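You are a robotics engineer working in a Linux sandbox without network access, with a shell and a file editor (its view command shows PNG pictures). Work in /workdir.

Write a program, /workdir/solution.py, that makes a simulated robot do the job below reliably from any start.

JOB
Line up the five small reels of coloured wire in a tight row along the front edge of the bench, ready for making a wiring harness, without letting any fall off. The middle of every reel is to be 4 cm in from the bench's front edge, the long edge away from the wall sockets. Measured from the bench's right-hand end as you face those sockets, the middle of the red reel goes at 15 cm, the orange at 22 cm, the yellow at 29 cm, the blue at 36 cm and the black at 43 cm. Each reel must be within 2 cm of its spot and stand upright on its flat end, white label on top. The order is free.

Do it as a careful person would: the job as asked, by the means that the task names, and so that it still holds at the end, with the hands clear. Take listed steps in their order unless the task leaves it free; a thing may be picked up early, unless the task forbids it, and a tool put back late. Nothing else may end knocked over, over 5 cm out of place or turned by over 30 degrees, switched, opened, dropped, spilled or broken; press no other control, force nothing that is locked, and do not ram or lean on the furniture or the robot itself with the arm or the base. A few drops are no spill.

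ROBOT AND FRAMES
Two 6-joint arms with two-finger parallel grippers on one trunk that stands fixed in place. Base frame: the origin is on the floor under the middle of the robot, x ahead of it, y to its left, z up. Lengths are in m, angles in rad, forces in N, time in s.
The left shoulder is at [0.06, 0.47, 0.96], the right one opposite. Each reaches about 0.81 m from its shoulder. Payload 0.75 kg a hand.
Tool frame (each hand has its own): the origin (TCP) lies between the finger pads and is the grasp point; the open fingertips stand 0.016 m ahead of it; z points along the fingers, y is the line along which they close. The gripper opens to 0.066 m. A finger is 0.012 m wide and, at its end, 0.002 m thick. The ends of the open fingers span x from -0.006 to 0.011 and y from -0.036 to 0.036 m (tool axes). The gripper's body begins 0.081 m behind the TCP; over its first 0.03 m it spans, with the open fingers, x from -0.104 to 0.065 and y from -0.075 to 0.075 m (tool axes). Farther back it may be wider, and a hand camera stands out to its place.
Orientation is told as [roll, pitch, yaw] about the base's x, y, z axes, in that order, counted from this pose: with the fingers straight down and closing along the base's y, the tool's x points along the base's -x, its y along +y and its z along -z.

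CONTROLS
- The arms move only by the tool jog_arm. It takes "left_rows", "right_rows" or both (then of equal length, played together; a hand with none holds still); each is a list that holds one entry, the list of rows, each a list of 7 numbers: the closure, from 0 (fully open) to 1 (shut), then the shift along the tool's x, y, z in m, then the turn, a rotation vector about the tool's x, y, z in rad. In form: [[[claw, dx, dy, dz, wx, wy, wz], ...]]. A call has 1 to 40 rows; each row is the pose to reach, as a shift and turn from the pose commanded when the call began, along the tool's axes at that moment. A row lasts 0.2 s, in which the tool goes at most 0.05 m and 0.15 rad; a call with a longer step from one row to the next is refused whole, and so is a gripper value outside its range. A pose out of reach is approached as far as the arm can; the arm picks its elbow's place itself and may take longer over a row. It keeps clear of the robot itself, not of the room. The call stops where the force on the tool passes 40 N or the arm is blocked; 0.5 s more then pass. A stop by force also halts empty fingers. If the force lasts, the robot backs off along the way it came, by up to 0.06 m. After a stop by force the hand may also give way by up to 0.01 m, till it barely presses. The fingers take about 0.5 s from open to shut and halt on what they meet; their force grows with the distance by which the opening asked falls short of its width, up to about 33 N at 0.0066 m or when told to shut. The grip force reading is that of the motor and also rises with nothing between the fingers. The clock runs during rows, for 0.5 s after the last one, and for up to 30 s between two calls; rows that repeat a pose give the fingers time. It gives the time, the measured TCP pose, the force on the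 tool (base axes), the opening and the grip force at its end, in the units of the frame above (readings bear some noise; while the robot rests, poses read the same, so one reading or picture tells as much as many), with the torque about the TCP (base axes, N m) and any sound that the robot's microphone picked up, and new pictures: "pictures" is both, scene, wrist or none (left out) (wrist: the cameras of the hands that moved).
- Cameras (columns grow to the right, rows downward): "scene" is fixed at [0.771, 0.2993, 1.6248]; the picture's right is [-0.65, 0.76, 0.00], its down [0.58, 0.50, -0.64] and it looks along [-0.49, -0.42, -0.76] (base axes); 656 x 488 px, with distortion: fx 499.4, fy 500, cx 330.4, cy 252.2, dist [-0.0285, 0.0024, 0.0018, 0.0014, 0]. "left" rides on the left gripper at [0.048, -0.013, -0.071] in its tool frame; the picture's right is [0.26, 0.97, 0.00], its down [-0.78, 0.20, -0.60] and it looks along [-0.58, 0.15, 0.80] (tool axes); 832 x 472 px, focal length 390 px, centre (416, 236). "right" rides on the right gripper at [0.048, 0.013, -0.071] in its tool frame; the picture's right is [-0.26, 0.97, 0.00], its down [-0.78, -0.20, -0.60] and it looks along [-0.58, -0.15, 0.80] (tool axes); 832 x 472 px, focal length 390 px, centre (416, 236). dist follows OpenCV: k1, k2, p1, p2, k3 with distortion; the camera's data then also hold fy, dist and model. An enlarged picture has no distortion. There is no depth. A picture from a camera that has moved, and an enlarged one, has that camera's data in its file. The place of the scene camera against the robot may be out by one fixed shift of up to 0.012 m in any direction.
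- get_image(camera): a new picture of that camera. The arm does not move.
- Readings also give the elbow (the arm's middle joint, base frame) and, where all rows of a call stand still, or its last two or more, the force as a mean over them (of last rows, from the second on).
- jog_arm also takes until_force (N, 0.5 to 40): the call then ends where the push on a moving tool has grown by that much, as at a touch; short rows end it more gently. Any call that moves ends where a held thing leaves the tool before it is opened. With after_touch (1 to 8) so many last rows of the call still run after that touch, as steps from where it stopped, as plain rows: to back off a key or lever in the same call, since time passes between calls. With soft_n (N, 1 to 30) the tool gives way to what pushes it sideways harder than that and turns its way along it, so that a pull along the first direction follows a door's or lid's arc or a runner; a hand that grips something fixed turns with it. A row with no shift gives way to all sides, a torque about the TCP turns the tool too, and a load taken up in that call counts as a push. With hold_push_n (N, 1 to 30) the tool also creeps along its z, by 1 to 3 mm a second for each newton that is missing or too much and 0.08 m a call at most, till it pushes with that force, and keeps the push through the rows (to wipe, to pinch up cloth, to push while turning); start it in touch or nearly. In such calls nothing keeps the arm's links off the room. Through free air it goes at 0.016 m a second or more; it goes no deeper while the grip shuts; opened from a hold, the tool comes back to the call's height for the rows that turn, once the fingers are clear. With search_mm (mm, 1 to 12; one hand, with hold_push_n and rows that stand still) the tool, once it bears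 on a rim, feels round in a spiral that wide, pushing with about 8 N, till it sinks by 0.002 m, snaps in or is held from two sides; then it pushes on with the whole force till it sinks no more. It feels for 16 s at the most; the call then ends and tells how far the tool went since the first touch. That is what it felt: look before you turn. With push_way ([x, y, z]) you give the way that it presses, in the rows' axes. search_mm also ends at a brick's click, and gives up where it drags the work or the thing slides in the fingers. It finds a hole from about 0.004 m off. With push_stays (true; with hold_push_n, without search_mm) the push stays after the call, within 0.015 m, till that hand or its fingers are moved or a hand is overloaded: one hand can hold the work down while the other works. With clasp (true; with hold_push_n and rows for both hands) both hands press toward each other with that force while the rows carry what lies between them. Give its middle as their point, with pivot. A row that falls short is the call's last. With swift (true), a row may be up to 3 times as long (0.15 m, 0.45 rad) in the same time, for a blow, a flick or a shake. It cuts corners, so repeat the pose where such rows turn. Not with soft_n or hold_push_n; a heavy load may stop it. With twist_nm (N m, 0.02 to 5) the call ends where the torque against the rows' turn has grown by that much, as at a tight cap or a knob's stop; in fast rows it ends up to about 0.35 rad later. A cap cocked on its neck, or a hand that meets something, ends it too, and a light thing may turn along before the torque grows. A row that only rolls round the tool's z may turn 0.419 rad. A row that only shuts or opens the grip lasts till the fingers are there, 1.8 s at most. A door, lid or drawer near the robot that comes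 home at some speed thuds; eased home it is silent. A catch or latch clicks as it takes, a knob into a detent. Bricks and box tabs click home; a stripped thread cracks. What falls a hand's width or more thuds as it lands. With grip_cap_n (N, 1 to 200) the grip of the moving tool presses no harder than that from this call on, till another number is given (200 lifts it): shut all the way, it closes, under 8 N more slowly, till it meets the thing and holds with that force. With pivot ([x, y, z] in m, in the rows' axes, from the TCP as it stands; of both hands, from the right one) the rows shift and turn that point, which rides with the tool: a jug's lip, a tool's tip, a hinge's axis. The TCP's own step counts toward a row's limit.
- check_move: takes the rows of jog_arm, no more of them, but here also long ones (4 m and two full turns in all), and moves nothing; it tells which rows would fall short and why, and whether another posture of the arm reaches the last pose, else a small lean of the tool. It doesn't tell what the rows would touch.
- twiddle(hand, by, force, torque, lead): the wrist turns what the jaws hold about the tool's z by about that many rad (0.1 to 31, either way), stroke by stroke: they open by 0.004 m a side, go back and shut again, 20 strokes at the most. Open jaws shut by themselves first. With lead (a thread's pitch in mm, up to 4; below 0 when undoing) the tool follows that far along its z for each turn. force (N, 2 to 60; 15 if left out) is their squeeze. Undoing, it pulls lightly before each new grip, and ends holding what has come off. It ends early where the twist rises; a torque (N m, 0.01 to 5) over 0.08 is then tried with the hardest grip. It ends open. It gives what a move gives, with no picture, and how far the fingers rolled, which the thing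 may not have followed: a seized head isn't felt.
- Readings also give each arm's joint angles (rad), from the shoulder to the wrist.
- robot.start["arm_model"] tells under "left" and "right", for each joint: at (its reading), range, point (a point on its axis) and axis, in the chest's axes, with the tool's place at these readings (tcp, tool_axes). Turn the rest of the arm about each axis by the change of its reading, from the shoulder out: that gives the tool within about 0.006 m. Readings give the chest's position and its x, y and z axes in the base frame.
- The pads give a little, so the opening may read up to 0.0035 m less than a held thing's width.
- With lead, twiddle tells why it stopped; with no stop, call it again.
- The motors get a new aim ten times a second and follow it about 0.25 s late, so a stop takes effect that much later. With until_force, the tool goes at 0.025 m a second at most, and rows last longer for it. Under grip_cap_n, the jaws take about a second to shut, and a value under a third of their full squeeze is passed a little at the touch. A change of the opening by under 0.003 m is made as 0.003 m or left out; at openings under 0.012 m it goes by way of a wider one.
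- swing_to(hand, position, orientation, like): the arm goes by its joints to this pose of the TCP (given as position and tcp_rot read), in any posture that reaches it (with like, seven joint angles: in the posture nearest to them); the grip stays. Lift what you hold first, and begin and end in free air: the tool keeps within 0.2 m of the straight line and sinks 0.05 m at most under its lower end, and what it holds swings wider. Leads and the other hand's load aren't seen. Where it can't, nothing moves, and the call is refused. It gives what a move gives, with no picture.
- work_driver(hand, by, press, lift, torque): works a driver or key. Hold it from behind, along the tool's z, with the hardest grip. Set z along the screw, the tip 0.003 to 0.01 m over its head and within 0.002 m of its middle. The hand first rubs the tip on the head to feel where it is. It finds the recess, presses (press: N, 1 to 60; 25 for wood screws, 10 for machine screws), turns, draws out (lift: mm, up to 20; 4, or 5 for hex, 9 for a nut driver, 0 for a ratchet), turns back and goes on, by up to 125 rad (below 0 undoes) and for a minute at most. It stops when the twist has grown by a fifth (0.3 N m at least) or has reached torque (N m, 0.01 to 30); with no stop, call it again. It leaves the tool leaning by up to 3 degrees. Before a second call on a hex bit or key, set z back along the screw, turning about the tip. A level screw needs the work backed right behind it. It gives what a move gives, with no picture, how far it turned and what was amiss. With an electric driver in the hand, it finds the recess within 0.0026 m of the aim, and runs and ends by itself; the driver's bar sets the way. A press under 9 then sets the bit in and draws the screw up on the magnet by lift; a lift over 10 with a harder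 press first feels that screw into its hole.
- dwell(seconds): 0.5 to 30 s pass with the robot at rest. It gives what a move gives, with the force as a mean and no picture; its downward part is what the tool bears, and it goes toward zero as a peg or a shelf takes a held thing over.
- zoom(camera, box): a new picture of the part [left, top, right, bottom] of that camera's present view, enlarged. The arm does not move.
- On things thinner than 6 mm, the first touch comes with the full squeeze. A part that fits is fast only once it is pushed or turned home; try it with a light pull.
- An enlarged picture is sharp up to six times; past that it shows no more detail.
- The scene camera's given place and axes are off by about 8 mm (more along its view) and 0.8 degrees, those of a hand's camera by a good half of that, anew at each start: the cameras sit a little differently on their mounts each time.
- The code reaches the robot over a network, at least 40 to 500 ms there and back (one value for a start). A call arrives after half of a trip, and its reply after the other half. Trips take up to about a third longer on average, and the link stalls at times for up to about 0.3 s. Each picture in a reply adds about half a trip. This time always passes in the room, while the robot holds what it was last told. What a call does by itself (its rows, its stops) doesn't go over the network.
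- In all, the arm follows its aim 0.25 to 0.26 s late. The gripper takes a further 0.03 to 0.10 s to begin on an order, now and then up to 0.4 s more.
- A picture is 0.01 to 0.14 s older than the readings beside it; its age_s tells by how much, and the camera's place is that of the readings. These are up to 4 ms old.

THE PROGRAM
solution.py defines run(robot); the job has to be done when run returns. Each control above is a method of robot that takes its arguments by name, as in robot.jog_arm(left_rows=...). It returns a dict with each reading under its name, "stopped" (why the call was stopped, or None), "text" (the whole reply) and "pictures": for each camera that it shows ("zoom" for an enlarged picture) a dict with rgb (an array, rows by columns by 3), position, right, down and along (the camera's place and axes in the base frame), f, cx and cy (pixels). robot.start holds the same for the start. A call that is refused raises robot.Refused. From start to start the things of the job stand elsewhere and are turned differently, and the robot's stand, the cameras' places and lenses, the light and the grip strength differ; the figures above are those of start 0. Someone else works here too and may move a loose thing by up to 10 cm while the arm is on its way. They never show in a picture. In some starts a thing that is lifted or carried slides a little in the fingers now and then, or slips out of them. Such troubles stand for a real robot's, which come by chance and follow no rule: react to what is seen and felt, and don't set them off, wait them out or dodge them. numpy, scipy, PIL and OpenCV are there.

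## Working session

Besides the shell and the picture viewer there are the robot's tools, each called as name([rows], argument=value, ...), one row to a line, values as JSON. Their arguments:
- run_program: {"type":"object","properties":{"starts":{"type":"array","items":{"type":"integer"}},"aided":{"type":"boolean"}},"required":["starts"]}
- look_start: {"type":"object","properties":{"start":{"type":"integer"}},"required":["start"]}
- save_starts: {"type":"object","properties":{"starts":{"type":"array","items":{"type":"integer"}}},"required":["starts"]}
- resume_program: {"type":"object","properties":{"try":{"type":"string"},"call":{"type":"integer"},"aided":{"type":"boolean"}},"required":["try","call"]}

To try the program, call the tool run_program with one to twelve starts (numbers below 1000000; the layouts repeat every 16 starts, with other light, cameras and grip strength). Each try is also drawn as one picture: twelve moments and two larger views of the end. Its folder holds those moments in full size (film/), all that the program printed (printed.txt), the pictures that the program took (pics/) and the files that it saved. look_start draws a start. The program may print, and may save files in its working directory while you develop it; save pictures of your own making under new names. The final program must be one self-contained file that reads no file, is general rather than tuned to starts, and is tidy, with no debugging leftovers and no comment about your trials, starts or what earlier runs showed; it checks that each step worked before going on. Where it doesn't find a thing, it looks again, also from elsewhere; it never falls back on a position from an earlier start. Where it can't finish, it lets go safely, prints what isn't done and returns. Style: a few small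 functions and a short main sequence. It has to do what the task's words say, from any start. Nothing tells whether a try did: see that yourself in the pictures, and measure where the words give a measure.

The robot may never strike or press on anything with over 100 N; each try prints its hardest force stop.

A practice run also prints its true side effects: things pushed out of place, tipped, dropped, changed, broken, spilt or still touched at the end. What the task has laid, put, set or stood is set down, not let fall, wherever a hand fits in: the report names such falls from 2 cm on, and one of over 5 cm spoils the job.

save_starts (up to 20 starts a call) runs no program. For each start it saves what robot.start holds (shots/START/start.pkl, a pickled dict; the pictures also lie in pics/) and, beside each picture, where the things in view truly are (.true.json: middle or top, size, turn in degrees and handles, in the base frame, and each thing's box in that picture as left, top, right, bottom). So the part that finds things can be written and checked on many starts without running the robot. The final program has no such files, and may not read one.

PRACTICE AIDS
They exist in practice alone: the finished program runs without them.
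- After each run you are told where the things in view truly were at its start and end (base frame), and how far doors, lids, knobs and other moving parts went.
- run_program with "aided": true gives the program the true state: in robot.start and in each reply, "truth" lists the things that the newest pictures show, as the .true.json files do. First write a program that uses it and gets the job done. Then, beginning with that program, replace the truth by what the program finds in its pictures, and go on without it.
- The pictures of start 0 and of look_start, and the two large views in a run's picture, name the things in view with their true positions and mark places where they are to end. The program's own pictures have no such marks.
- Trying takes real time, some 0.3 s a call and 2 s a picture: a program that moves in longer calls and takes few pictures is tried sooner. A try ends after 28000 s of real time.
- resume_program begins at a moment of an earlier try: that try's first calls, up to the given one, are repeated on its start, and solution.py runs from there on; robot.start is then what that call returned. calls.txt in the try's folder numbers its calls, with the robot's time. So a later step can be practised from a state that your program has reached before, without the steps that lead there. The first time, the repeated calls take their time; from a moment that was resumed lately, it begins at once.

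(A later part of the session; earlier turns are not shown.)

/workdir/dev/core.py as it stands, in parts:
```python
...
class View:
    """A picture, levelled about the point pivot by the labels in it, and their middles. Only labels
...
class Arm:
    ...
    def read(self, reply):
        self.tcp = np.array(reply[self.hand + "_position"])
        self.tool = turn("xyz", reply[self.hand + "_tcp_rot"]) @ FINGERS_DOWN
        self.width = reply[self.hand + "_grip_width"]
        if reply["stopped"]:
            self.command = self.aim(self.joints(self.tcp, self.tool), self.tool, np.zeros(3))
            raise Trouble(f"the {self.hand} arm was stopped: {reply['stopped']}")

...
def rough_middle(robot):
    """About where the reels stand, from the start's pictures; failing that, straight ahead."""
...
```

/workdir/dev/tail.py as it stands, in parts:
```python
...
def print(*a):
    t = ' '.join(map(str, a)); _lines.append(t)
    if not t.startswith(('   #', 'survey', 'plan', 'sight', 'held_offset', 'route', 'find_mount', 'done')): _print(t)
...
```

run_program(starts=[5,9,10,11,12,13,14,15,16,17,18,20], aided=true)

```text
start 5: the program ran to its end; ended at 261 s after 187 calls; force stops 0; side effects: none; picture: runs/010_start5/film.png
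truly, at the start (base frame, m): wire reel middle [0.501, -0.123, 0.815], turned -179.0 degrees; electronics bench middle [0.773, 0.55, 0.4], turned -90.0 degrees; wire reel middle [0.51, 0.11, 0.815], turned -90.0 degrees; wire reel middle [0.513, -0.208, 0.815], turned 2.0 degrees; wire reel middle [0.48, 0.22, 0.815], turned -90.0 degrees; wire reel middle [0.52, 0.0, 0.815], turned -90.0 degrees; meter probe middle [0.622, 0.112, 0.805], turned -90.0 degrees; probe lead middle [0.622, 0.255, 0.815]; meter probe middle [0.652, 0.112, 0.805], turned -90.0 degrees; multimeter dial middle [0.677, 0.25, 0.839], turned to 0.0 degrees (shut 0.0, open 120.0); sponge middle [0.665, -0.195, 0.816]; probe lead middle [0.693, 0.151, 0.809]; board brush middle [0.67, -0.115, 0.817], turned -10.0 degrees; lithium cell middle [0.68, 0.02, 0.812], turned -90.0 degrees; multimeter middle [0.689, 0.25, 0.82], turned -90.0 degrees; lithium cell middle [0.68, -0.014, 0.812], turned -90.0 degrees
truly, at the end (base frame, m): wire reel middle [0.389, -0.197, 0.815], turned -179.0 degrees; electronics bench middle [0.773, 0.55, 0.4], turned -90.0 degrees; wire reel middle [0.392, -0.127, 0.815], turned -64.0 degrees; wire reel middle [0.393, -0.061, 0.815], turned 23.0 degrees; wire reel middle [0.391, 0.01, 0.815], turned -114.0 degrees; wire reel middle [0.391, 0.081, 0.815], turned -94.0 degrees
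truly, parts that move: multimeter dial turns from 0 (shut) to 120 (open) degrees: 0 at the start, 0 to 0 on the way, 0 at the end; test motor disc turns from 0 (shut) to 360 (open) degrees: -0 at the start, -0 to -0 on the way, -0 at the end; charge button slides from 0 (shut) to 3 (open) mm: -0 at the start, -0 to -0 on the way, -0 at the end; second sprung contact slides from 0 (shut) to 3 (open) mm: -0 at the start, -0 to -0 on the way, -0 at the end; first sprung contact slides from 0 (shut) to 3 (open) mm: -0 at the start, -0 to -0 on the way, -0 at the end
the yellow reel is not where it was

start 9: the program ran to its end; ended at 324 s after 207 calls; force stops 0; side effects: none; picture: runs/010_start9/film.png
truly, at the start (base frame, m): wire reel middle [0.504, -0.124, 0.815], turned 129.0 degrees; electronics bench middle [0.773, 0.55, 0.4], turned -90.0 degrees; wire reel middle [0.51, 0.11, 0.815], turned -90.0 degrees; wire reel middle [0.502, -0.209, 0.815], turned -171.0 degrees; wire reel middle [0.48, 0.22, 0.815], turned -90.0 degrees; wire reel middle [0.52, 0.0, 0.815], turned -90.0 degrees; meter probe middle [0.622, 0.112, 0.805], turned -90.0 degrees; meter probe middle [0.652, 0.112, 0.805], turned -90.0 degrees; probe lead middle [0.622, 0.255, 0.815]; lithium cell middle [0.68, 0.02, 0.812], turned -90.0 degrees; multimeter dial middle [0.677, 0.25, 0.839], turned to 0.0 degrees (shut 0.0, open 120.0); board brush middle [0.67, -0.115, 0.817], turned -10.0 degrees; lithium cell middle [0.68, -0.014, 0.812], turned -90.0 degrees; probe lead middle [0.693, 0.151, 0.809]; sponge middle [0.665, -0.195, 0.816]; cell tray middle [0.68, -0.015, 0.805], turned -90.0 degrees
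truly, at the end (base frame, m): wire reel middle [0.391, -0.201, 0.815], turned 130.0 degrees; electronics bench middle [0.773, 0.55, 0.4], turned -90.0 degrees; wire reel middle [0.389, -0.13, 0.815], turned -72.0 degrees; wire reel middle [0.389, -0.061, 0.815], turned -150.0 degrees; wire reel middle [0.388, 0.011, 0.815], turned -114.0 degrees; wire reel middle [0.386, 0.08, 0.815], turned -67.0 degrees; probe lead middle [0.622, 0.255, 0.815]
truly, parts that move: multimeter dial turns from 0 (shut) to 120 (open) degrees: 0 at the start, 0 to 0 on the way, 0 at the end; charge button slides from 0 (shut) to 3 (open) mm: -0 at the start, -0 to -0 on the way, -0 at the end; second sprung contact slides from 0 (shut) to 3 (open) mm: -0 at the start, -0 to -0 on the way, -0 at the end; test motor disc turns from 0 (shut) to 360 (open) degrees: -0 at the start, -0 to -0 on the way, -0 at the end; first sprung contact slides from 0 (shut) to 3 (open) mm: -0 at the start, -0 to -0 on the way, -0 at the end

start 10: the program ran to its end; ended at 258 s after 192 calls; force stops 0; side effects: none; picture: runs/010_start10/film.png
truly, at the start (base frame, m): wire reel middle [0.514, -0.093, 0.815], turned -174.0 degrees; electronics bench middle [0.773, 0.6, 0.4], turned -90.0 degrees; wire reel middle [0.51, 0.16, 0.815], turned -90.0 degrees; wire reel middle [0.516, -0.182, 0.815], turned 97.0 degrees; wire reel middle [0.48, 0.27, 0.815], turned -90.0 degrees; wire reel middle [0.52, 0.05, 0.815], turned -90.0 degrees; sponge middle [0.665, -0.145, 0.816]; board brush middle [0.67, -0.065, 0.817], turned -10.0 degrees; lithium cell middle [0.68, 0.002, 0.812], turned -90.0 degrees; water dish middle [0.668, -0.25, 0.816], turned -90.0 degrees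; lithium cell middle [0.68, 0.036, 0.812], turned -90.0 degrees; cell tray middle [0.68, 0.035, 0.805], turned -90.0 degrees; meter probe middle [0.622, 0.162, 0.805], turned -90.0 degrees; lithium cell middle [0.68, 0.07, 0.812], turned -90.0 degrees; probe lead middle [0.622, 0.305, 0.815]; meter probe middle [0.652, 0.162, 0.805], turned -90.0 degrees
truly, at the end (base frame, m): wire reel middle [0.387, -0.15, 0.815], turned -169.0 degrees; electronics bench middle [0.773, 0.6, 0.4], turned -90.0 degrees; wire reel middle [0.392, -0.082, 0.815], turned -114.0 degrees; wire reel middle [0.391, -0.005, 0.815], turned 120.0 degrees; wire reel middle [0.39, 0.062, 0.815], turned -126.0 degrees; wire reel middle [0.388, 0.126, 0.815], turned -105.0 degrees; probe lead middle [0.622, 0.305, 0.815]
truly, parts that move: multimeter dial turns from 0 (shut) to 120 (open) degrees: 0 at the start, 0 to 0 on the way, 0 at the end; charge button slides from 0 (shut) to 3 (open) mm: -0 at the start, -0 to -0 on the way, -0 at the end; second sprung contact slides from 0 (shut) to 3 (open) mm: -0 at the start, -0 to -0 on the way, -0 at the end; first sprung contact slides from 0 (shut) to 3 (open) mm: -0 at the start, -0 to -0 on the way, -0 at the end; test motor disc turns from 0 (shut) to 360 (open) degrees: -0 at the start, -0 to -0 on the way, -0 at the end

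start 11: the program ran to its end; ended at 269 s after 176 calls; force stops 0; side effects: none; picture: runs/010_start11/film.png
truly, at the start (base frame, m): wire reel middle [0.514, -0.193, 0.815], turned 22.0 degrees; electronics bench middle [0.773, 0.5, 0.4], turned -90.0 degrees; wire reel middle [0.51, 0.06, 0.815], turned -90.0 degrees; wire reel middle [0.51, -0.27, 0.815], turned -90.0 degrees; wire reel middle [0.48, 0.17, 0.815], turned -90.0 degrees; wire reel middle [0.52, -0.05, 0.815], turned -90.0 degrees; meter probe middle [0.622, 0.062, 0.805], turned -90.0 degrees; probe lead middle [0.622, 0.205, 0.815]; meter probe middle [0.652, 0.062, 0.805], turned -90.0 degrees; sponge middle [0.665, -0.245, 0.816]; multimeter dial middle [0.677, 0.2, 0.839], turned to 0.0 degrees (shut 0.0, open 120.0); board brush middle [0.67, -0.165, 0.817], turned -10.0 degrees; lithium cell middle [0.68, -0.03, 0.812], turned -90.0 degrees; probe lead middle [0.693, 0.101, 0.809]; lithium cell middle [0.68, -0.064, 0.812], turned -90.0 degrees; water dish middle [0.668, -0.35, 0.816], turned -90.0 degrees
truly, at the end (base frame, m): wire reel middle [0.39, -0.251, 0.815], turned 23.0 degrees; electronics bench middle [0.773, 0.5, 0.4], turned -90.0 degrees; wire reel middle [0.394, -0.177, 0.815], turned -84.0 degrees; wire reel middle [0.395, -0.112, 0.815], turned -87.0 degrees; wire reel middle [0.384, -0.044, 0.815], turned -123.0 degrees; wire reel middle [0.392, 0.028, 0.815], turned -76.0 degrees
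truly, parts that move: multimeter dial turns from 0 (shut) to 120 (open) degrees: 0 at the start, 0 to 0 on the way, 0 at the end; charge button slides from 0 (shut) to 3 (open) mm: -0 at the start, -0 to -0 on the way, -0 at the end; second sprung contact slides from 0 (shut) to 3 (open) mm: -0 at the start, -0 to -0 on the way, -0 at the end; first sprung contact slides from 0 (shut) to 3 (open) mm: -0 at the start, -0 to -0 on the way, -0 at the end; test motor disc turns from 0 (shut) to 360 (open) degrees: -0 at the start, -0 to -0 on the way, -0 at the end
the blue reel is not where it was

start 12: the program ran to its end; ended at 329 s after 231 calls; force stops 0; side effects: none; picture: runs/010_start12/film.png
truly, at the start (base frame, m): wire reel middle [0.47, -0.107, 0.815], turned -139.0 degrees; electronics bench middle [0.723, 0.55, 0.4], turned -90.0 degrees; wire reel middle [0.46, 0.11, 0.815], turned -90.0 degrees; wire reel middle [0.447, -0.235, 0.815], turned 66.0 degrees; wire reel middle [0.43, 0.22, 0.815], turned -90.0 degrees; wire reel middle [0.47, 0.0, 0.815], turned -90.0 degrees; meter probe middle [0.572, 0.112, 0.805], turned -90.0 degrees; meter probe middle [0.602, 0.112, 0.805], turned -90.0 degrees; probe lead middle [0.572, 0.255, 0.815]; multimeter dial middle [0.627, 0.25, 0.839], turned to 0.0 degrees (shut 0.0, open 120.0); lithium cell middle [0.63, 0.02, 0.812], turned -90.0 degrees; probe lead middle [0.643, 0.151, 0.809]; lithium cell middle [0.63, -0.014, 0.812], turned -90.0 degrees; cell tray middle [0.63, -0.015, 0.805], turned -90.0 degrees; multimeter middle [0.639, 0.25, 0.82], turned -90.0 degrees; lithium cell middle [0.63, -0.048, 0.812], turned -90.0 degrees
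truly, at the end (base frame, m): wire reel middle [0.341, -0.197, 0.815], turned -137.0 degrees; electronics bench middle [0.723, 0.55, 0.4], turned -90.0 degrees; wire reel middle [0.338, -0.129, 0.815], turned -102.0 degrees; wire reel middle [0.341, -0.059, 0.815], turned 87.0 degrees; wire reel middle [0.341, 0.013, 0.815], turned -115.0 degrees; wire reel middle [0.341, 0.082, 0.815], turned -65.0 degrees; probe lead middle [0.572, 0.255, 0.815]
truly, parts that move: multimeter dial turns from 0 (shut) to 120 (open) degrees: 0 at the start, 0 to 0 on the way, 0 at the end; test motor disc turns from 0 (shut) to 360 (open) degrees: -0 at the start, -0 to -0 on the way, -0 at the end; charge button slides from 0 (shut) to 3 (open) mm: -0 at the start, -0 to -0 on the way, -0 at the end; second sprung contact slides from 0 (shut) to 3 (open) mm: -0 at the start, -0 to -0 on the way, -0 at the end; first sprung contact slides from 0 (shut) to 3 (open) mm: -0 at the start, -0 to -0 on the way, -0 at the end
the yellow reel is not where it was

start 13: the program ran to its end; ended at 225 s after 141 calls; force stops 0; side effects: none; picture: runs/010_start13/film.png
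truly, at the start (base frame, m): wire reel middle [0.461, -0.048, 0.815], turned -11.0 degrees; electronics bench middle [0.723, 0.6, 0.4], turned -90.0 degrees; wire reel middle [0.46, 0.16, 0.815], turned -90.0 degrees; wire reel middle [0.45, -0.18, 0.815], turned 97.0 degrees; wire reel middle [0.43, 0.27, 0.815], turned -90.0 degrees; wire reel middle [0.47, 0.05, 0.815], turned -90.0 degrees; sponge middle [0.615, -0.145, 0.816]; board brush middle [0.62, -0.065, 0.817], turned -10.0 degrees; water dish middle [0.618, -0.25, 0.816], turned -90.0 degrees; lithium cell middle [0.63, 0.002, 0.812], turned -90.0 degrees; meter probe middle [0.572, 0.162, 0.805], turned -90.0 degrees; lithium cell middle [0.63, 0.036, 0.812], turned -90.0 degrees; cell tray middle [0.63, 0.035, 0.805], turned -90.0 degrees; probe lead middle [0.572, 0.305, 0.815]; lithium cell middle [0.63, 0.07, 0.812], turned -90.0 degrees; meter probe middle [0.602, 0.162, 0.805], turned -90.0 degrees
truly, at the end (base frame, m): wire reel middle [0.343, -0.147, 0.815], turned -8.0 degrees; electronics bench middle [0.723, 0.6, 0.4], turned -90.0 degrees; wire reel middle [0.339, -0.079, 0.815], turned -124.0 degrees; wire reel middle [0.34, -0.008, 0.815], turned 119.0 degrees; wire reel middle [0.339, 0.06, 0.815], turned -117.0 degrees; wire reel middle [0.337, 0.129, 0.815], turned -96.0 degrees; probe lead middle [0.572, 0.305, 0.815]; multimeter dial middle [0.627, 0.3, 0.839], turned to 0.0 degrees (shut 0.0, open 120.0); meter probe middle [0.572, 0.162, 0.805], turned -90.0 degrees; multimeter middle [0.639, 0.3, 0.82], turned -90.0 degrees
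truly, parts that move: multimeter dial turns from 0 (shut) to 120 (open) degrees: 0 at the start, 0 to 0 on the way, 0 at the end; test motor disc turns from 0 (shut) to 360 (open) degrees: -0 at the start, -0 to -0 on the way, -0 at the end; charge button slides from 0 (shut) to 3 (open) mm: -0 at the start, -0 to -0 on the way, -0 at the end; second sprung contact slides from 0 (shut) to 3 (open) mm: -0 at the start, -0 to -0 on the way, -0 at the end

start 14: the program ran to its end; ended at 250 s after 174 calls; force stops 0; side effects: none; picture: runs/010_start14/film.png
truly, at the start (base frame, m): wire reel middle [0.423, -0.134, 0.815], turned -164.0 degrees; electronics bench middle [0.673, 0.55, 0.4], turned -90.0 degrees; wire reel middle [0.41, 0.11, 0.815], turned -90.0 degrees; wire reel middle [0.427, -0.227, 0.815], turned 60.0 degrees; wire reel middle [0.38, 0.22, 0.815], turned -90.0 degrees; wire reel middle [0.42, 0.0, 0.815], turned -90.0 degrees; meter probe middle [0.522, 0.112, 0.805], turned -90.0 degrees; meter probe middle [0.552, 0.112, 0.805], turned -90.0 degrees; sponge middle [0.565, -0.195, 0.816]; probe lead middle [0.522, 0.255, 0.815]; lithium cell middle [0.58, 0.02, 0.812], turned -90.0 degrees; water dish middle [0.568, -0.3, 0.816], turned -90.0 degrees; probe lead middle [0.593, 0.151, 0.809]; lithium cell middle [0.58, -0.014, 0.812], turned -90.0 degrees; board brush middle [0.57, -0.115, 0.817], turned -10.0 degrees; multimeter dial middle [0.577, 0.25, 0.839], turned to 0.0 degrees (shut 0.0, open 120.0)
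truly, at the end (base frame, m): wire reel middle [0.286, -0.198, 0.815], turned -156.0 degrees; electronics bench middle [0.673, 0.55, 0.4], turned -90.0 degrees; wire reel middle [0.296, -0.132, 0.815], turned -114.0 degrees; wire reel middle [0.285, -0.059, 0.815], turned 87.0 degrees; wire reel middle [0.292, 0.014, 0.815], turned -100.0 degrees; wire reel middle [0.29, 0.079, 0.815], turned -75.0 degrees; probe lead middle [0.522, 0.255, 0.815]; multimeter dial middle [0.577, 0.25, 0.839], turned to 0.0 degrees (shut 0.0, open 120.0); multimeter middle [0.589, 0.25, 0.82], turned -90.0 degrees; meter probe middle [0.522, 0.112, 0.805], turned -90.0 degrees; meter probe middle [0.552, 0.112, 0.805], turned -90.0 degrees
truly, parts that move: multimeter dial turns from 0 (shut) to 120 (open) degrees: 0 at the start, 0 to 0 on the way, 0 at the end; charge button slides from 0 (shut) to 3 (open) mm: -0 at the start, -0 to -0 on the way, -0 at the end; test motor disc turns from 0 (shut) to 360 (open) degrees: -0 at the start, -0 to -0 on the way, -0 at the end; second sprung contact slides from 0 (shut) to 3 (open) mm: -0 at the start, -0 to -0 on the way, -0 at the end; first sprung contact slides from 0 (shut) to 3 (open) mm: -0 at the start, -0 to -0 on the way, -0 at the end
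the blue reel is not where it was
the hand does not come to rest over the red reel

start 15: the program ran to its end; ended at 262 s after 177 calls; force stops 0; side effects: none; picture: runs/010_start15/film.png
truly, at the start (base frame, m): wire reel middle [0.495, -0.112, 0.815], turned 67.0 degrees; electronics bench middle [0.773, 0.55, 0.4], turned -90.0 degrees; wire reel middle [0.51, 0.11, 0.815], turned -90.0 degrees; wire reel middle [0.521, -0.199, 0.815], turned -8.0 degrees; wire reel middle [0.48, 0.22, 0.815], turned -90.0 degrees; wire reel middle [0.52, 0.0, 0.815], turned -90.0 degrees; meter probe middle [0.622, 0.112, 0.805], turned -90.0 degrees; meter probe middle [0.652, 0.112, 0.805], turned -90.0 degrees; probe lead middle [0.622, 0.255, 0.815]; lithium cell middle [0.68, 0.02, 0.812], turned -90.0 degrees; lithium cell middle [0.68, -0.014, 0.812], turned -90.0 degrees; probe lead middle [0.693, 0.151, 0.809]; cell tray middle [0.68, -0.015, 0.805], turned -90.0 degrees; multimeter dial middle [0.677, 0.25, 0.839], turned to 0.0 degrees (shut 0.0, open 120.0); lithium cell middle [0.68, -0.048, 0.812], turned -90.0 degrees; sponge middle [0.665, -0.195, 0.816]
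truly, at the end (base frame, m): wire reel middle [0.396, -0.2, 0.815], turned 66.0 degrees; electronics bench middle [0.773, 0.55, 0.4], turned -90.0 degrees; wire reel middle [0.39, -0.124, 0.815], turned -75.0 degrees; wire reel middle [0.39, -0.059, 0.815], turned 4.0 degrees; wire reel middle [0.392, 0.005, 0.815], turned -113.0 degrees; wire reel middle [0.389, 0.079, 0.815], turned -67.0 degrees
truly, parts that move: multimeter dial turns from 0 (shut) to 120 (open) degrees: 0 at the start, 0 to 0 on the way, 0 at the end; charge button slides from 0 (shut) to 3 (open) mm: -0 at the start, -0 to -0 on the way, -0 at the end; second sprung contact slides from 0 (shut) to 3 (open) mm: -0 at the start, -0 to -0 on the way, -0 at the end; first sprung contact slides from 0 (shut) to 3 (open) mm: -0 at the start, -0 to -0 on the way, -0 at the end; test motor disc turns from 0 (shut) to 360 (open) degrees: -0 at the start, -0 to -0 on the way, -0 at the end
the orange reel is not where it was

start 16: the program ran to its end; ended at 307 s after 233 calls; force stops 0; side effects: none; picture: runs/010_start16/film.png
truly, at the start (base frame, m): wire reel middle [0.52, -0.113, 0.815], turned -74.0 degrees; electronics bench middle [0.773, 0.55, 0.4], turned -90.0 degrees; wire reel middle [0.51, 0.11, 0.815], turned -90.0 degrees; wire reel middle [0.503, -0.201, 0.815], turned -21.0 degrees; wire reel middle [0.48, 0.22, 0.815], turned -90.0 degrees; wire reel middle [0.52, 0.0, 0.815], turned -90.0 degrees; meter probe middle [0.622, 0.112, 0.805], turned -90.0 degrees; meter probe middle [0.652, 0.112, 0.805], turned -90.0 degrees; probe lead middle [0.622, 0.255, 0.815]; sponge middle [0.665, -0.195, 0.816]; board brush middle [0.67, -0.115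, 0.817], turned -10.0 degrees; lithium cell middle [0.68, 0.02, 0.812], turned -90.0 degrees; multimeter dial middle [0.677, 0.25, 0.839], turned to 0.0 degrees (shut 0.0, open 120.0); lithium cell middle [0.68, -0.014, 0.812], turned -90.0 degrees; probe lead middle [0.693, 0.151, 0.809]; cell tray middle [0.68, -0.015, 0.805], turned -90.0 degrees
truly, at the end (base frame, m): wire reel middle [0.39, -0.201, 0.815], turned -71.0 degrees; electronics bench middle [0.773, 0.55, 0.4], turned -90.0 degrees; wire reel middle [0.389, -0.13, 0.815], turned -51.0 degrees; wire reel middle [0.39, -0.061, 0.815], turned -8.0 degrees; wire reel middle [0.391, 0.007, 0.815], turned -113.0 degrees; wire reel middle [0.388, 0.083, 0.815], turned -66.0 degrees; probe lead middle [0.622, 0.255, 0.815]
truly, parts that move: multimeter dial turns from 0 (shut) to 120 (open) degrees: 0 at the start, 0 to 0 on the way, 0 at the end; charge button slides from 0 (shut) to 3 (open) mm: -0 at the start, -0 to -0 on the way, -0 at the end; second sprung contact slides from 0 (shut) to 3 (open) mm: -0 at the start, -0 to -0 on the way, -0 at the end; first sprung contact slides from 0 (shut) to 3 (open) mm: -0 at the start, -0 to -0 on the way, -0 at the end; test motor disc turns from 0 (shut) to 360 (open) degrees: -0 at the start, -0 to -0 on the way, -0 at the end
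the yellow reel is not where it was

start 17: the program ran to its end; ended at 278 s after 181 calls; force stops 0; side effects: none; picture: runs/010_start17/film.png
truly, at the start (base frame, m): wire reel middle [0.499, -0.108, 0.815], turned -79.0 degrees; electronics bench middle [0.773, 0.55, 0.4], turned -90.0 degrees; wire reel middle [0.51, 0.11, 0.815], turned -90.0 degrees; wire reel middle [0.495, -0.197, 0.815], turned 66.0 degrees; wire reel middle [0.48, 0.22, 0.815], turned -90.0 degrees; wire reel middle [0.52, 0.0, 0.815], turned -90.0 degrees; meter probe middle [0.622, 0.112, 0.805], turned -90.0 degrees; meter probe middle [0.652, 0.112, 0.805], turned -90.0 degrees; probe lead middle [0.622, 0.255, 0.815]; lithium cell middle [0.68, 0.02, 0.812], turned -90.0 degrees; lithium cell middle [0.68, -0.014, 0.812], turned -90.0 degrees; probe lead middle [0.693, 0.151, 0.809]; multimeter dial middle [0.677, 0.25, 0.839], turned to 0.0 degrees (shut 0.0, open 120.0); cell tray middle [0.68, -0.015, 0.805], turned -90.0 degrees; lithium cell middle [0.68, -0.048, 0.812], turned -90.0 degrees; multimeter middle [0.689, 0.25, 0.82], turned -90.0 degrees
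truly, at the end (base frame, m): wire reel middle [0.391, -0.199, 0.815], turned -79.0 degrees; electronics bench middle [0.773, 0.55, 0.4], turned -90.0 degrees; wire reel middle [0.391, -0.127, 0.815], turned -60.0 degrees; wire reel middle [0.389, -0.059, 0.815], turned 85.0 degrees; wire reel middle [0.391, 0.011, 0.815], turned -113.0 degrees; wire reel middle [0.383, 0.078, 0.815], turned -97.0 degrees
truly, parts that move: multimeter dial turns from 0 (shut) to 120 (open) degrees: 0 at the start, 0 to 0 on the way, 0 at the end; charge button slides from 0 (shut) to 3 (open) mm: -0 at the start, -0 to -0 on the way, -0 at the end; second sprung contact slides from 0 (shut) to 3 (open) mm: -0 at the start, -0 to -0 on the way, -0 at the end; first sprung contact slides from 0 (shut) to 3 (open) mm: -0 at the start, -0 to -0 on the way, -0 at the end; test motor disc turns from 0 (shut) to 360 (open) degrees: -0 at the start, -0 to -0 on the way, -0 at the end

start 18: the program ran to its end; ended at 257 s after 187 calls; force stops 0; side effects: none; picture: runs/010_start18/film.png
truly, at the start (base frame, m): wire reel middle [0.46, -0.11, 0.815], turned -90.0 degrees; electronics bench middle [0.723, 0.55, 0.4], turned -90.0 degrees; wire reel middle [0.46, 0.11, 0.815], turned -90.0 degrees; wire reel middle [0.469, -0.219, 0.815], turned -156.0 degrees; wire reel middle [0.43, 0.22, 0.815], turned -90.0 degrees; wire reel middle [0.47, 0.0, 0.815], turned -90.0 degrees; meter probe middle [0.572, 0.112, 0.805], turned -90.0 degrees; meter probe middle [0.602, 0.112, 0.805], turned -90.0 degrees; probe lead middle [0.572, 0.255, 0.815]; lithium cell middle [0.63, 0.02, 0.812], turned -90.0 degrees; probe lead middle [0.643, 0.151, 0.809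]; lithium cell middle [0.63, -0.014, 0.812], turned -90.0 degrees; multimeter dial middle [0.627, 0.25, 0.839], turned to 0.0 degrees (shut 0.0, open 120.0); sponge middle [0.615, -0.195, 0.816]; cell tray middle [0.63, -0.015, 0.805], turned -90.0 degrees; lithium cell middle [0.63, -0.048, 0.812], turned -90.0 degrees
truly, at the end (base frame, m): wire reel middle [0.343, -0.199, 0.815], turned -89.0 degrees; electronics bench middle [0.723, 0.55, 0.4], turned -90.0 degrees; wire reel middle [0.344, -0.127, 0.815], turned -124.0 degrees; wire reel middle [0.342, -0.062, 0.815], turned -131.0 degrees; wire reel middle [0.34, 0.012, 0.815], turned -115.0 degrees; wire reel middle [0.344, 0.08, 0.815], turned -65.0 degrees
truly, parts that move: multimeter dial turns from 0 (shut) to 120 (open) degrees: 0 at the start, 0 to 0 on the way, 0 at the end; charge button slides from 0 (shut) to 3 (open) mm: -0 at the start, -0 to -0 on the way, -0 at the end; second sprung contact slides from 0 (shut) to 3 (open) mm: -0 at the start, -0 to -0 on the way, -0 at the end; first sprung contact slides from 0 (shut) to 3 (open) mm: -0 at the start, -0 to -0 on the way, -0 at the end; test motor disc turns from 0 (shut) to 360 (open) degrees: -0 at the start, -0 to -0 on the way, -0 at the end

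start 20: the program ran to its end; ended at 221 s after 149 calls; force stops 0; side effects: none; picture: runs/010_start20/film.png
truly, at the start (base frame, m): wire reel middle [0.477, -0.191, 0.815], turned -71.0 degrees; electronics bench middle [0.723, 0.5, 0.4], turned -90.0 degrees; wire reel middle [0.46, 0.06, 0.815], turned -90.0 degrees; wire reel middle [0.452, -0.282, 0.815], turned -64.0 degrees; wire reel middle [0.43, 0.17, 0.815], turned -90.0 degrees; wire reel middle [0.47, -0.05, 0.815], turned -90.0 degrees; meter probe middle [0.572, 0.062, 0.805], turned -90.0 degrees; meter probe middle [0.602, 0.062, 0.805], turned -90.0 degrees; probe lead middle [0.572, 0.205, 0.815]; sponge middle [0.615, -0.245, 0.816]; water dish middle [0.618, -0.35, 0.816], turned -90.0 degrees; lithium cell middle [0.63, -0.03, 0.812], turned -90.0 degrees; probe lead middle [0.643, 0.101, 0.809]; multimeter dial middle [0.627, 0.2, 0.839], turned to 0.0 degrees (shut 0.0, open 120.0); board brush middle [0.62, -0.165, 0.817], turned -10.0 degrees; lithium cell middle [0.63, -0.064, 0.812], turned -90.0 degrees
truly, at the end (base frame, m): wire reel middle [0.343, -0.248, 0.815], turned -67.0 degrees; electronics bench middle [0.723, 0.5, 0.4], turned -90.0 degrees; wire reel middle [0.341, -0.177, 0.815], turned -76.0 degrees; wire reel middle [0.341, -0.109, 0.815], turned -72.0 degrees; wire reel middle [0.341, -0.043, 0.815], turned -112.0 degrees; wire reel middle [0.34, 0.031, 0.815], turned -65.0 degrees; probe lead middle [0.572, 0.205, 0.815]
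truly, parts that move: multimeter dial turns from 0 (shut) to 120 (open) degrees: 0 at the start, 0 to 0 on the way, 0 at the end; charge button slides from 0 (shut) to 3 (open) mm: -0 at the start, -0 to -0 on the way, -0 at the end; second sprung contact slides from 0 (shut) to 3 (open) mm: -0 at the start, -0 to -0 on the way, -0 at the end; first sprung contact slides from 0 (shut) to 3 (open) mm: -0 at the start, -0 to -0 on the way, -0 at the end; test motor disc turns from 0 (shut) to 360 (open) degrees: -0 at the start, -0 to -0 on the way, -0 at the end
the yellow reel is not where it was
```

```bash
cd /workdir/dev; python summ.py ../runs/010*; grep -B22 "does not come" ../runs/010_start14/log.txt | cut -c1-150; for r in ../runs/010*; do echo $r $(grep held_offset $r/log.txt | cut -d' ' -f2); done; grep -h SOUND ../runs/*/log.txt | head -3
```

```text
010_start10 err [3. 3. 5. 2. 4.] F 28 moves 5 calls 192 []
010_start11 err [1. 5. 5. 7. 3.] F 28 moves 7 calls 176 ['#70 blue (130+570j)->(153+660j)']
010_start12 err [3. 2. 1. 3. 2.] F 29 moves 7 calls 231 ['#82 yellow (147+115j)->(205+98j)']
010_start13 err [4. 1. 2. 1. 3.] F 30 moves 5 calls 141 []
010_start14 err [4. 6. 5. 4. 1.] F 30 moves 7 calls 174 ['#15 blue (130+570j)->(79+495j)']
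010_start15 err [6. 6. 1. 5. 1.] F 32 moves 8 calls 177 ['#126 orange (127+326j)->(143+393j)']
010_start16 err [1. 1. 1. 3. 4.] F 33 moves 7 calls 233 ['#19 yellow (153+149j)->(115+204j)', '#25 yellow (115+204j)->(101+225j)']
010_start17 err [1. 3. 1. 1. 7.] F 29 moves 6 calls 181 []
010_start18 err [3. 5. 3. 2. 4.] F 33 moves 5 calls 187 []
010_start20 err [4. 3. 1. 3. 1.] F 29 moves 6 calls 149 ['#41 yellow (152+118j)->(69+92j)']
010_start5 err [3. 4. 3. 1. 1.] F 28 moves 8 calls 187 ['#65 yellow (163+142j)->(92+141j)']
010_start9 err [1. 1. 1. 2. 4.] F 29 moves 6 calls 207 []
   #46 get_image {'camera': 'right'} [ 0.423 -0.134  0.815] [0.41  0.11  0.815] [ 0.285 -0.059  0.815] [0.329 0.145 0.815] [0.42  0.    0.815]
   #47 t67.4 jog_arm 3 right p[ 0.1458 -0.1575  1.1548] r[-0.026 -0.11   0.272] F[ 1.5  2.3 -4.4] w0.0661  
   #48 get_image {'camera': 'right'} [ 0.423 -0.134  0.815] [0.41  0.11  0.815] [ 0.285 -0.059  0.815] [0.329 0.145 0.815] [0.42  0.    0.815]
survey {'black': '(170.7,350.0)', 'yellow': '(35.6,290.6)', 'orange': '(160.7,460.1)', 'blue': '(79.1,495.1)', 'red': '(173.8,215.5)', 'top': np.float
plan cost 0.7 red right (173.8,215.5) -> (40.0,150.0) lean 10 yaws [42.7751 49.6694]
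   #49 t69.5 swing_to  right p[ 0.4076 -0.1473  0.9574] r[-0.003 -0.164  0.745] F[0.5 0.8 4.9] w0.0661  
   #50 get_image {'camera': 'right'} [ 0.423 -0.134  0.815] [0.41  0.11  0.815] [ 0.285 -0.059  0.815] [0.329 0.145 0.815] [0.42  0.    0.815]
sight [ 0.4219 -0.1345  0.832 ] diff [-1.6014 -0.625   1.6589] level [-3.9567 -2.5255  0.    ]
   #51 t72.1 jog_arm 8 right p[ 0.4165 -0.1391  0.8678] r[ 0.082 -0.181  0.731] F[-1.  0.  5.] w0.0661  
   #52 t73.4 jog_arm 3 right p[ 0.4155 -0.1414  0.8664] r[ 0.08  -0.178  0.731] F[14.7 12.5 -3.2] w0.0661  
   #53 t74.7 jog_arm 3 right p[ 0.417  -0.1372  0.8715] r[ 0.08  -0.19   0.731] F[ 3.9  3.8 -6.2] w0.0661  
   #54 t75.9 jog_arm 3 right p[ 0.4172 -0.1391  0.8715] r[ 0.083 -0.19   0.731] F[12.  10.9 -3.5] w0.0661  
   #55 get_image {'camera': 'right'} [ 0.423 -0.134  0.815] [0.41  0.11  0.815] [ 0.285 -0.059  0.815] [0.329 0.145 0.815] [0.42  0.    0.815]
sight [ 0.4239 -0.1346  0.8335] diff [ 2.0579 -0.0682  1.5162] level [-3.7197 -2.1146  0.    ]
   #56 get_image {'camera': 'right'} [ 0.423 -0.134  0.815] [0.41  0.11  0.815] [ 0.285 -0.059  0.815] [0.329 0.145 0.815] [0.42  0.    0.815]
sight [ 0.4239 -0.1346  0.8335] diff [-0.087  -0.0587 -0.0308] level [-3.7326 -2.1005  0.    ]
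   #57 get_image {'camera': 'right'} [ 0.423 -0.134  0.815] [0.41  0.11  0.815] [ 0.285 -0.059  0.815] [0.329 0.145 0.815] [0.42  0.    0.815]
sight [ 0.4239 -0.1346  0.8335] diff [ 0.0221  0.0619 -0.0107] level [-3.7073 -2.1036  0.    ]
   #58 get_image {'camera': 'right'} [ 0.423 -0.134  0.815] [0.41  0.11  0.815] [ 0.285 -0.059  0.815] [0.329 0.145 0.815] [0.42  0.    0.815]
sight [ 0.4239 -0.1347  0.8335] diff [ 0.0101 -0.0722  0.029 ] level [-3.7128 -2.1233  0.    ]
   #59 get_image {'camera': 'right'} [ 0.423 -0.134  0.815] [0.41  0.11  0.815] [ 0.285 -0.059  0.815] [0.329 0.145 0.815] [0.42  0.    0.815]
sight [ 0.4239 -0.1346  0.8335] diff [0.02   0.0374 0.0303] level [-3.7498 -2.0885  0.    ]
the hand does not come to rest over the red reel
../runs/010_start10 (-0.0,-0.6) (0.3,-1.2) (0.9,-0.7) (0.6,-1.2) (-0.0,-0.9) (-0.0,-0.8) (-0.1,0.6) (0.1,0.3) (0.5,0.2) (0.9,-0.0)
../runs/010_start11 (1.3,0.9) (1.2,1.1) (-0.2,-0.6) (-0.3,-0.7) (-0.6,0.5) (-0.1,0.8) (-1.4,-2.4) (-0.5,-2.2) (0.7,-0.4) (0.7,-0.7) (1.0,0.7) (0.8,1.3)
../runs/010_start12 (-0.3,0.0) (-0.5,0.6) (-2.2,1.3) (-1.6,1.9) (-0.5,0.1) (-1.1,-0.1) (-1.0,-0.1) (-2.0,-0.9) (-1.4,1.3) (-1.1,1.7) (-0.8,0.6) (-1.1,0.4)
../runs/010_start13 (-0.3,0.1) (-0.6,-0.1) (-0.5,1.3) (-2.0,1.4) (-1.1,1.4) (-2.1,1.3) (-0.1,-0.4) (-0.4,-0.5) (-1.7,0.8) (-1.1,1.4)
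../runs/010_start14 (-0.7,-1.3) (-0.9,-0.9) (-0.9,-0.9) (-0.7,-1.0) (-0.6,-0.3) (-0.6,-0.4) (-0.3,1.3) (-0.2,1.1) (-0.7,1.3) (-0.1,1.3)
../runs/010_start15 (0.7,1.2) (0.7,1.1) (1.4,1.8) (1.3,1.7) (-0.0,-0.1) (-0.0,-0.2) (-0.4,-0.1) (-0.7,-0.1) (0.5,-0.2) (0.6,-0.4) (-1.3,-0.0) (-1.6,-0.4) (0.1,1.6) (-0.1,1.9)
../runs/010_start16 (-0.8,0.7) (-0.6,0.7) (-0.7,-1.9) (-0.3,-2.2) (-0.1,-1.0) (-0.2,-1.4) (-0.4,-2.0) (0.3,-2.9) (-0.6,0.9) (-0.6,1.1) (-1.4,-1.4) (-0.5,-3.1)
../runs/010_start17 (-1.2,-0.7) (-1.3,-1.2) (0.3,-0.4) (0.1,-0.8) (1.1,0.8) (0.7,0.6) (-0.6,0.6) (-0.7,0.2) (-0.7,0.8) (-1.2,1.1) (0.8,0.7) (-0.4,0.8)
../runs/010_start18 (-0.8,-0.7) (-1.0,-0.8) (0.1,-0.2) (-0.5,-0.4) (1.5,1.5) (1.0,1.2) (-1.0,-0.3) (-1.0,-0.7) (0.0,0.0) (0.0,0.0)
../runs/010_start20 (-0.3,-1.8) (-0.4,-1.7) (-1.1,1.4) (-0.4,1.5) (1.3,-0.4) (1.6,-0.2) (1.4,-1.3) (1.2,-1.0) (0.6,-1.6) (0.6,-1.7)
../runs/010_start5 (0.7,-0.6) (0.9,-0.8) (0.3,-0.3) (0.4,-0.2) (-0.8,-1.2) (-0.2,-0.9) (0.4,-0.4) (0.2,-0.4) (-1.6,1.2) (-1.6,1.3) (0.1,0.2) (0.0,0.0) (0.4,-0.5) (0.6,-0.7)
../runs/010_start9 (0.4,-0.7) (0.7,-0.3) (-0.1,0.4) (0.0,0.5) (-0.8,-1.5) (-1.0,-1.7) (0.8,-0.6) (1.3,-0.1) (-0.6,1.1) (-0.4,1.3) (-0.1,-0.7) (1.0,-0.9)
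```

```bash
cd /workdir/dev; cat > held.py <<'E'
import sys,pickle,numpy as np
for run in sys.argv[1:]:
    t0,log=pickle.load(open(run+'/log.pkl','rb'));out=[];last=None
    for nm,kw,r in log:
        if nm!='get_image':
            last=r
            if r['stopped']: out.append('STOP:'+r['stopped'])
            continue
        h=kw['camera']
        if .02<last[h+'_grip_width']<.06:
            tcp=np.array(last[h+'_position']);T=np.array([t['centre'] for t in r['truth'] if 'reel' in t['name']])
            t=T[np.argmin(np.linalg.norm(T-tcp,axis=1))]
            out.append(f"{(tcp[2]-t[2])*1000:.0f}/{(t[2]-.815)*1000:.0f}/{last[h+'_grip_width']*1000:.0f}")
    print(run[8:],*out)
E
python held.py ../runs/010* ; for x in 11:70 12:82 14:15 15:126 16:19 20:41 5:65; do grep -B1 "#${x#*:} get" ../runs/010_start${x%:*}/log.txt | head -1 | cut -c1-80; done
```

```text
010_start10 9/13/55 9/17/55 7/13/55 8/15/55 8/15/55 8/10/55 11/16/54 10/13/54 12/12/54 12/8/54
010_start11 6/13/54 6/15/54 9/13/55 10/14/55 8/14/55 8/15/55 9/14/54 8/12/54 5/17/54 5/16/54 7/13/55 6/14/55
010_start12 8/15/55 8/12/55 11/13/55 10/16/55 8/15/55 5/19/55 7/17/53 6/11/53 14/12/53 14/9/53 4/16/54 5/15/54
010_start13 9/14/55 9/15/55 10/16/55 11/14/55 8/16/55 8/14/55 8/14/54 7/12/54 8/15/54 9/9/54
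010_start14 9/14/55 11/15/55 14/16/55 15/15/55 12/16/55 12/13/55 9/39/55 8/41/55 13/16/54 10/13/54
010_start15 5/15/54 6/14/54 6/16/55 6/14/55 8/13/55 6/15/55 2/15/54 4/11/54 9/16/54 9/15/54 3/13/54 5/10/54 6/15/55 6/16/55
010_start16 7/15/55 7/16/55 8/16/55 7/17/55 8/18/54 8/14/54 10/15/53 10/7/53 7/16/53 8/15/53 6/14/55 7/13/55
010_start17 9/13/55 8/16/55 8/14/55 10/13/55 8/12/55 7/12/55 8/15/53 9/13/53 8/14/54 8/14/54 8/14/55 8/13/55
010_start18 6/13/55 6/16/55 8/15/55 8/16/55 6/14/54 5/14/54 8/15/54 7/12/54 9/16/54 8/11/54
010_start20 10/15/54 10/14/54 6/15/55 5/18/55 8/13/54 8/10/53 8/14/54 9/16/54 9/16/54 9/14/54
010_start5 6/14/55 5/16/55 6/13/55 6/14/55 9/14/55 8/16/55 6/14/55 7/14/55 4/13/54 5/15/54 5/13/54 5/14/54 8/13/55 5/17/55
010_start9 9/14/54 10/14/54 8/16/55 10/13/55 9/14/55 9/13/55 8/13/53 9/9/53 7/15/54 8/15/54 9/15/54 10/13/54
   #69 t99.7 jog_arm 3 left p[0.4704 0.1905 0.8626] r[-0.11  -0.315 -0.569] F[ 0
   #81 t115.3 jog_arm 8 right p[ 0.44   -0.2383  0.8663] r[-0.012 -0.152  0.545]
   #14 t17.9 jog_arm 8 left p[0.3726 0.2167 0.8654] r[ 0.061 -0.206 -0.691] F[ 2
   #125 t183.6 jog_arm 8 right p[ 0.4702 -0.0395  0.8625] r[-0.016 -0.288  0.637
   #18 t21.4 jog_arm 9 right p[ 0.4973 -0.2065  0.8658] r[ 0.01  -0.155  0.537] 
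   #40 t54.1 jog_arm 9 right p[ 0.4457 -0.2844  0.8669] r[-0.007 -0.162  0.447] 
   #64 t85.7 jog_arm 9 right p[ 0.5092 -0.2084  0.8648] r[-0.068 -0.159  0.719] 
```

```bash
cd /workdir/dev; cat > ev11.py <<'E'
import pickle,json,glob,numpy as np,time
from core import *
out=[]
for s in range(56):
    st=pickle.load(open(f'../shots/{s}/start.pkl','rb'))
    T={}
    for f in glob.glob(f'../shots/{s}/**/*.true.json',recursive=True):
        j=json.load(open(f)); j=j if isinstance(j,list) else j.get('things',j)
        for t in j:
            if 'reel' in t['name']: T[tuple(t['centre'])]=1
    T=np.array(list(T))
    class R: start=st
    t0=time.time();m=rough_middle(R)
    n=[len(View(st['pictures'][c],st['pictures'][c]['position']).labels) for c in('scene','right','left')]
    out.append(f"{s}:{n}{((m-T.mean(0)-[0,0,.015])*1000).round().astype(int)}")
print(*out,sep='  ')
E
python ev11.py; grep -h -A3 "^plan cost" ../runs/010*/log.txt ../runs/009*/log.txt >/dev/null; python - <<'E'
import glob,re,numpy as np
D=[]
for f in glob.glob('/workdir/runs/01*/log.txt')+glob.glob('/workdir/runs/009*/log.txt'):
    t=open(f).read()
    d=[]
    for part in t.split('plan cost')[1:]:
        m=re.search(r'diff \[(.*?)\]',part)
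        if m: d.append(round(float(np.hypot(*np.array(m.group(1).split(),float)[:2]))))
    D.append(d[:9])
print(D)
E
```

```text
0:[5, 0, 2][ 1 -6 -3]  1:[5, 2, 2][ 12   4 -11]  2:[5, 2, 1][13  6  3]  3:[5, 2, 2][-8  0 -4]  4:[5, 2, 2][-2  1  4]  5:[5, 2, 2][ -8  -8 -12]  6:[5, 2, 1][  1 -12 -17]  7:[5, 3, 3][-10  -2  -7]  8:[5, 2, 2][ -8   9 -21]  9:[5, 2, 3][ -2 -23  -8]  10:[5, 2, 2][ -2 -28 -22]  11:[5, 2, 2][ 0 11 -9]  12:[5, 2, 1][3 6 3]  13:[5, 1, 2][11  7  4]  14:[5, 2, 1][ -5   6 -16]  15:[5, 2, 3][-3 -1 -7]  16:[5, 2, 3][-13 -11 -16]  17:[5, 2, 1][-5 11  1]  18:[5, 1, 1][ -4   7 -15]  19:[5, 2, 3][ -4 -20 -19]  20:[5, 2, 1][ 4 -5 -1]  21:[5, 2, 1][-7  0 -5]  22:[5, 2, 3][22 -3 -3]  23:[5, 3, 2][-16  -2  -1]  24:[5, 0, 2][ -7 -13 -10]  25:[5, 2, 2][-12   3  -5]  26:[5, 2, 2][3 9 0]  27:[5, 2, 1][ -3 -25 -14]  28:[5, 3, 2][ -1   1 -24]  29:[5, 2, 3][-14  12  -3]  30:[5, 1, 2][ 6 -8 -9]  31:[5, 0, 2][-13  10 -23]  32:[5, 2, 2][ 11 -12   9]  33:[5, 2, 2][  8   0 -16]  34:[5, 2, 2][-13  10 -20]  35:[5, 2, 1][ -3 -23 -26]  36:[5, 1, 2][ 0 -2 -4]  37:[5, 2, 2][-11 -18 -21]  38:[5, 0, 2][ -2   8 -10]  39:[5, 2, 3][-5 -8 -1]  40:[5, 0, 2][ -3 -11 -22]  41:[5, 2, 3][-3 -4 -6]  42:[5, 2, 2][-28   6 -21]  43:[5, 1, 3][-11 -11 -11]  44:[5, 3, 2][-20   4 -17]  45:[5, 1, 2][  3 -23  -9]  46:[5, 3, 1][ 5  2 -1]  47:[5, 3, 1][-12  20 -15]  48:[5, 1, 2][ -3   2 -16]  49:[5, 2, 3][  0  -9 -12]  50:[5, 2, 2][-1  7  6]  51:[5, 2, 2][ -6   9 -12]  52:[5, 2, 2][-11  -2  -6]  53:[5, 2, 2][  7 -10 -16]  54:[5, 2, 3][-7 11 -7]  55:[5, 2, 1][ -3   3 -11]
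[[12, 1, 2, 2, 2, 3, 3, 1], [1, 2, 1, 2, 3], [2, 7, 1, 1, 1, 4, 1], [15, 8, 2, 1, 3], [9, 3, 2, 4, 3], [16, 2, 4, 2, 1, 3, 1, 9], [13, 3, 1, 5, 3, 2], [6, 1, 2, 1, 1, 1], [3, 6, 2, 3, 3, 3, 3], [8, 5, 1, 2, 3, 3, 0], [6, 3, 1, 3, 1, 1], [9, 3, 5, 1, 3, 4, 1], [4, 6, 1, 2, 2], [13, 4, 2, 3, 1, 4, 5], [29, 8, 4, 2, 1, 8, 3], [13, 5, 1, 1, 6, 4, 4], [13, 1, 4, 1, 3, 5, 7, 1, 0], [17, 2, 6, 2, 2], [10, 0, 1, 3, 1, 6, 1], [8, 0, 2, 3, 3]]
```

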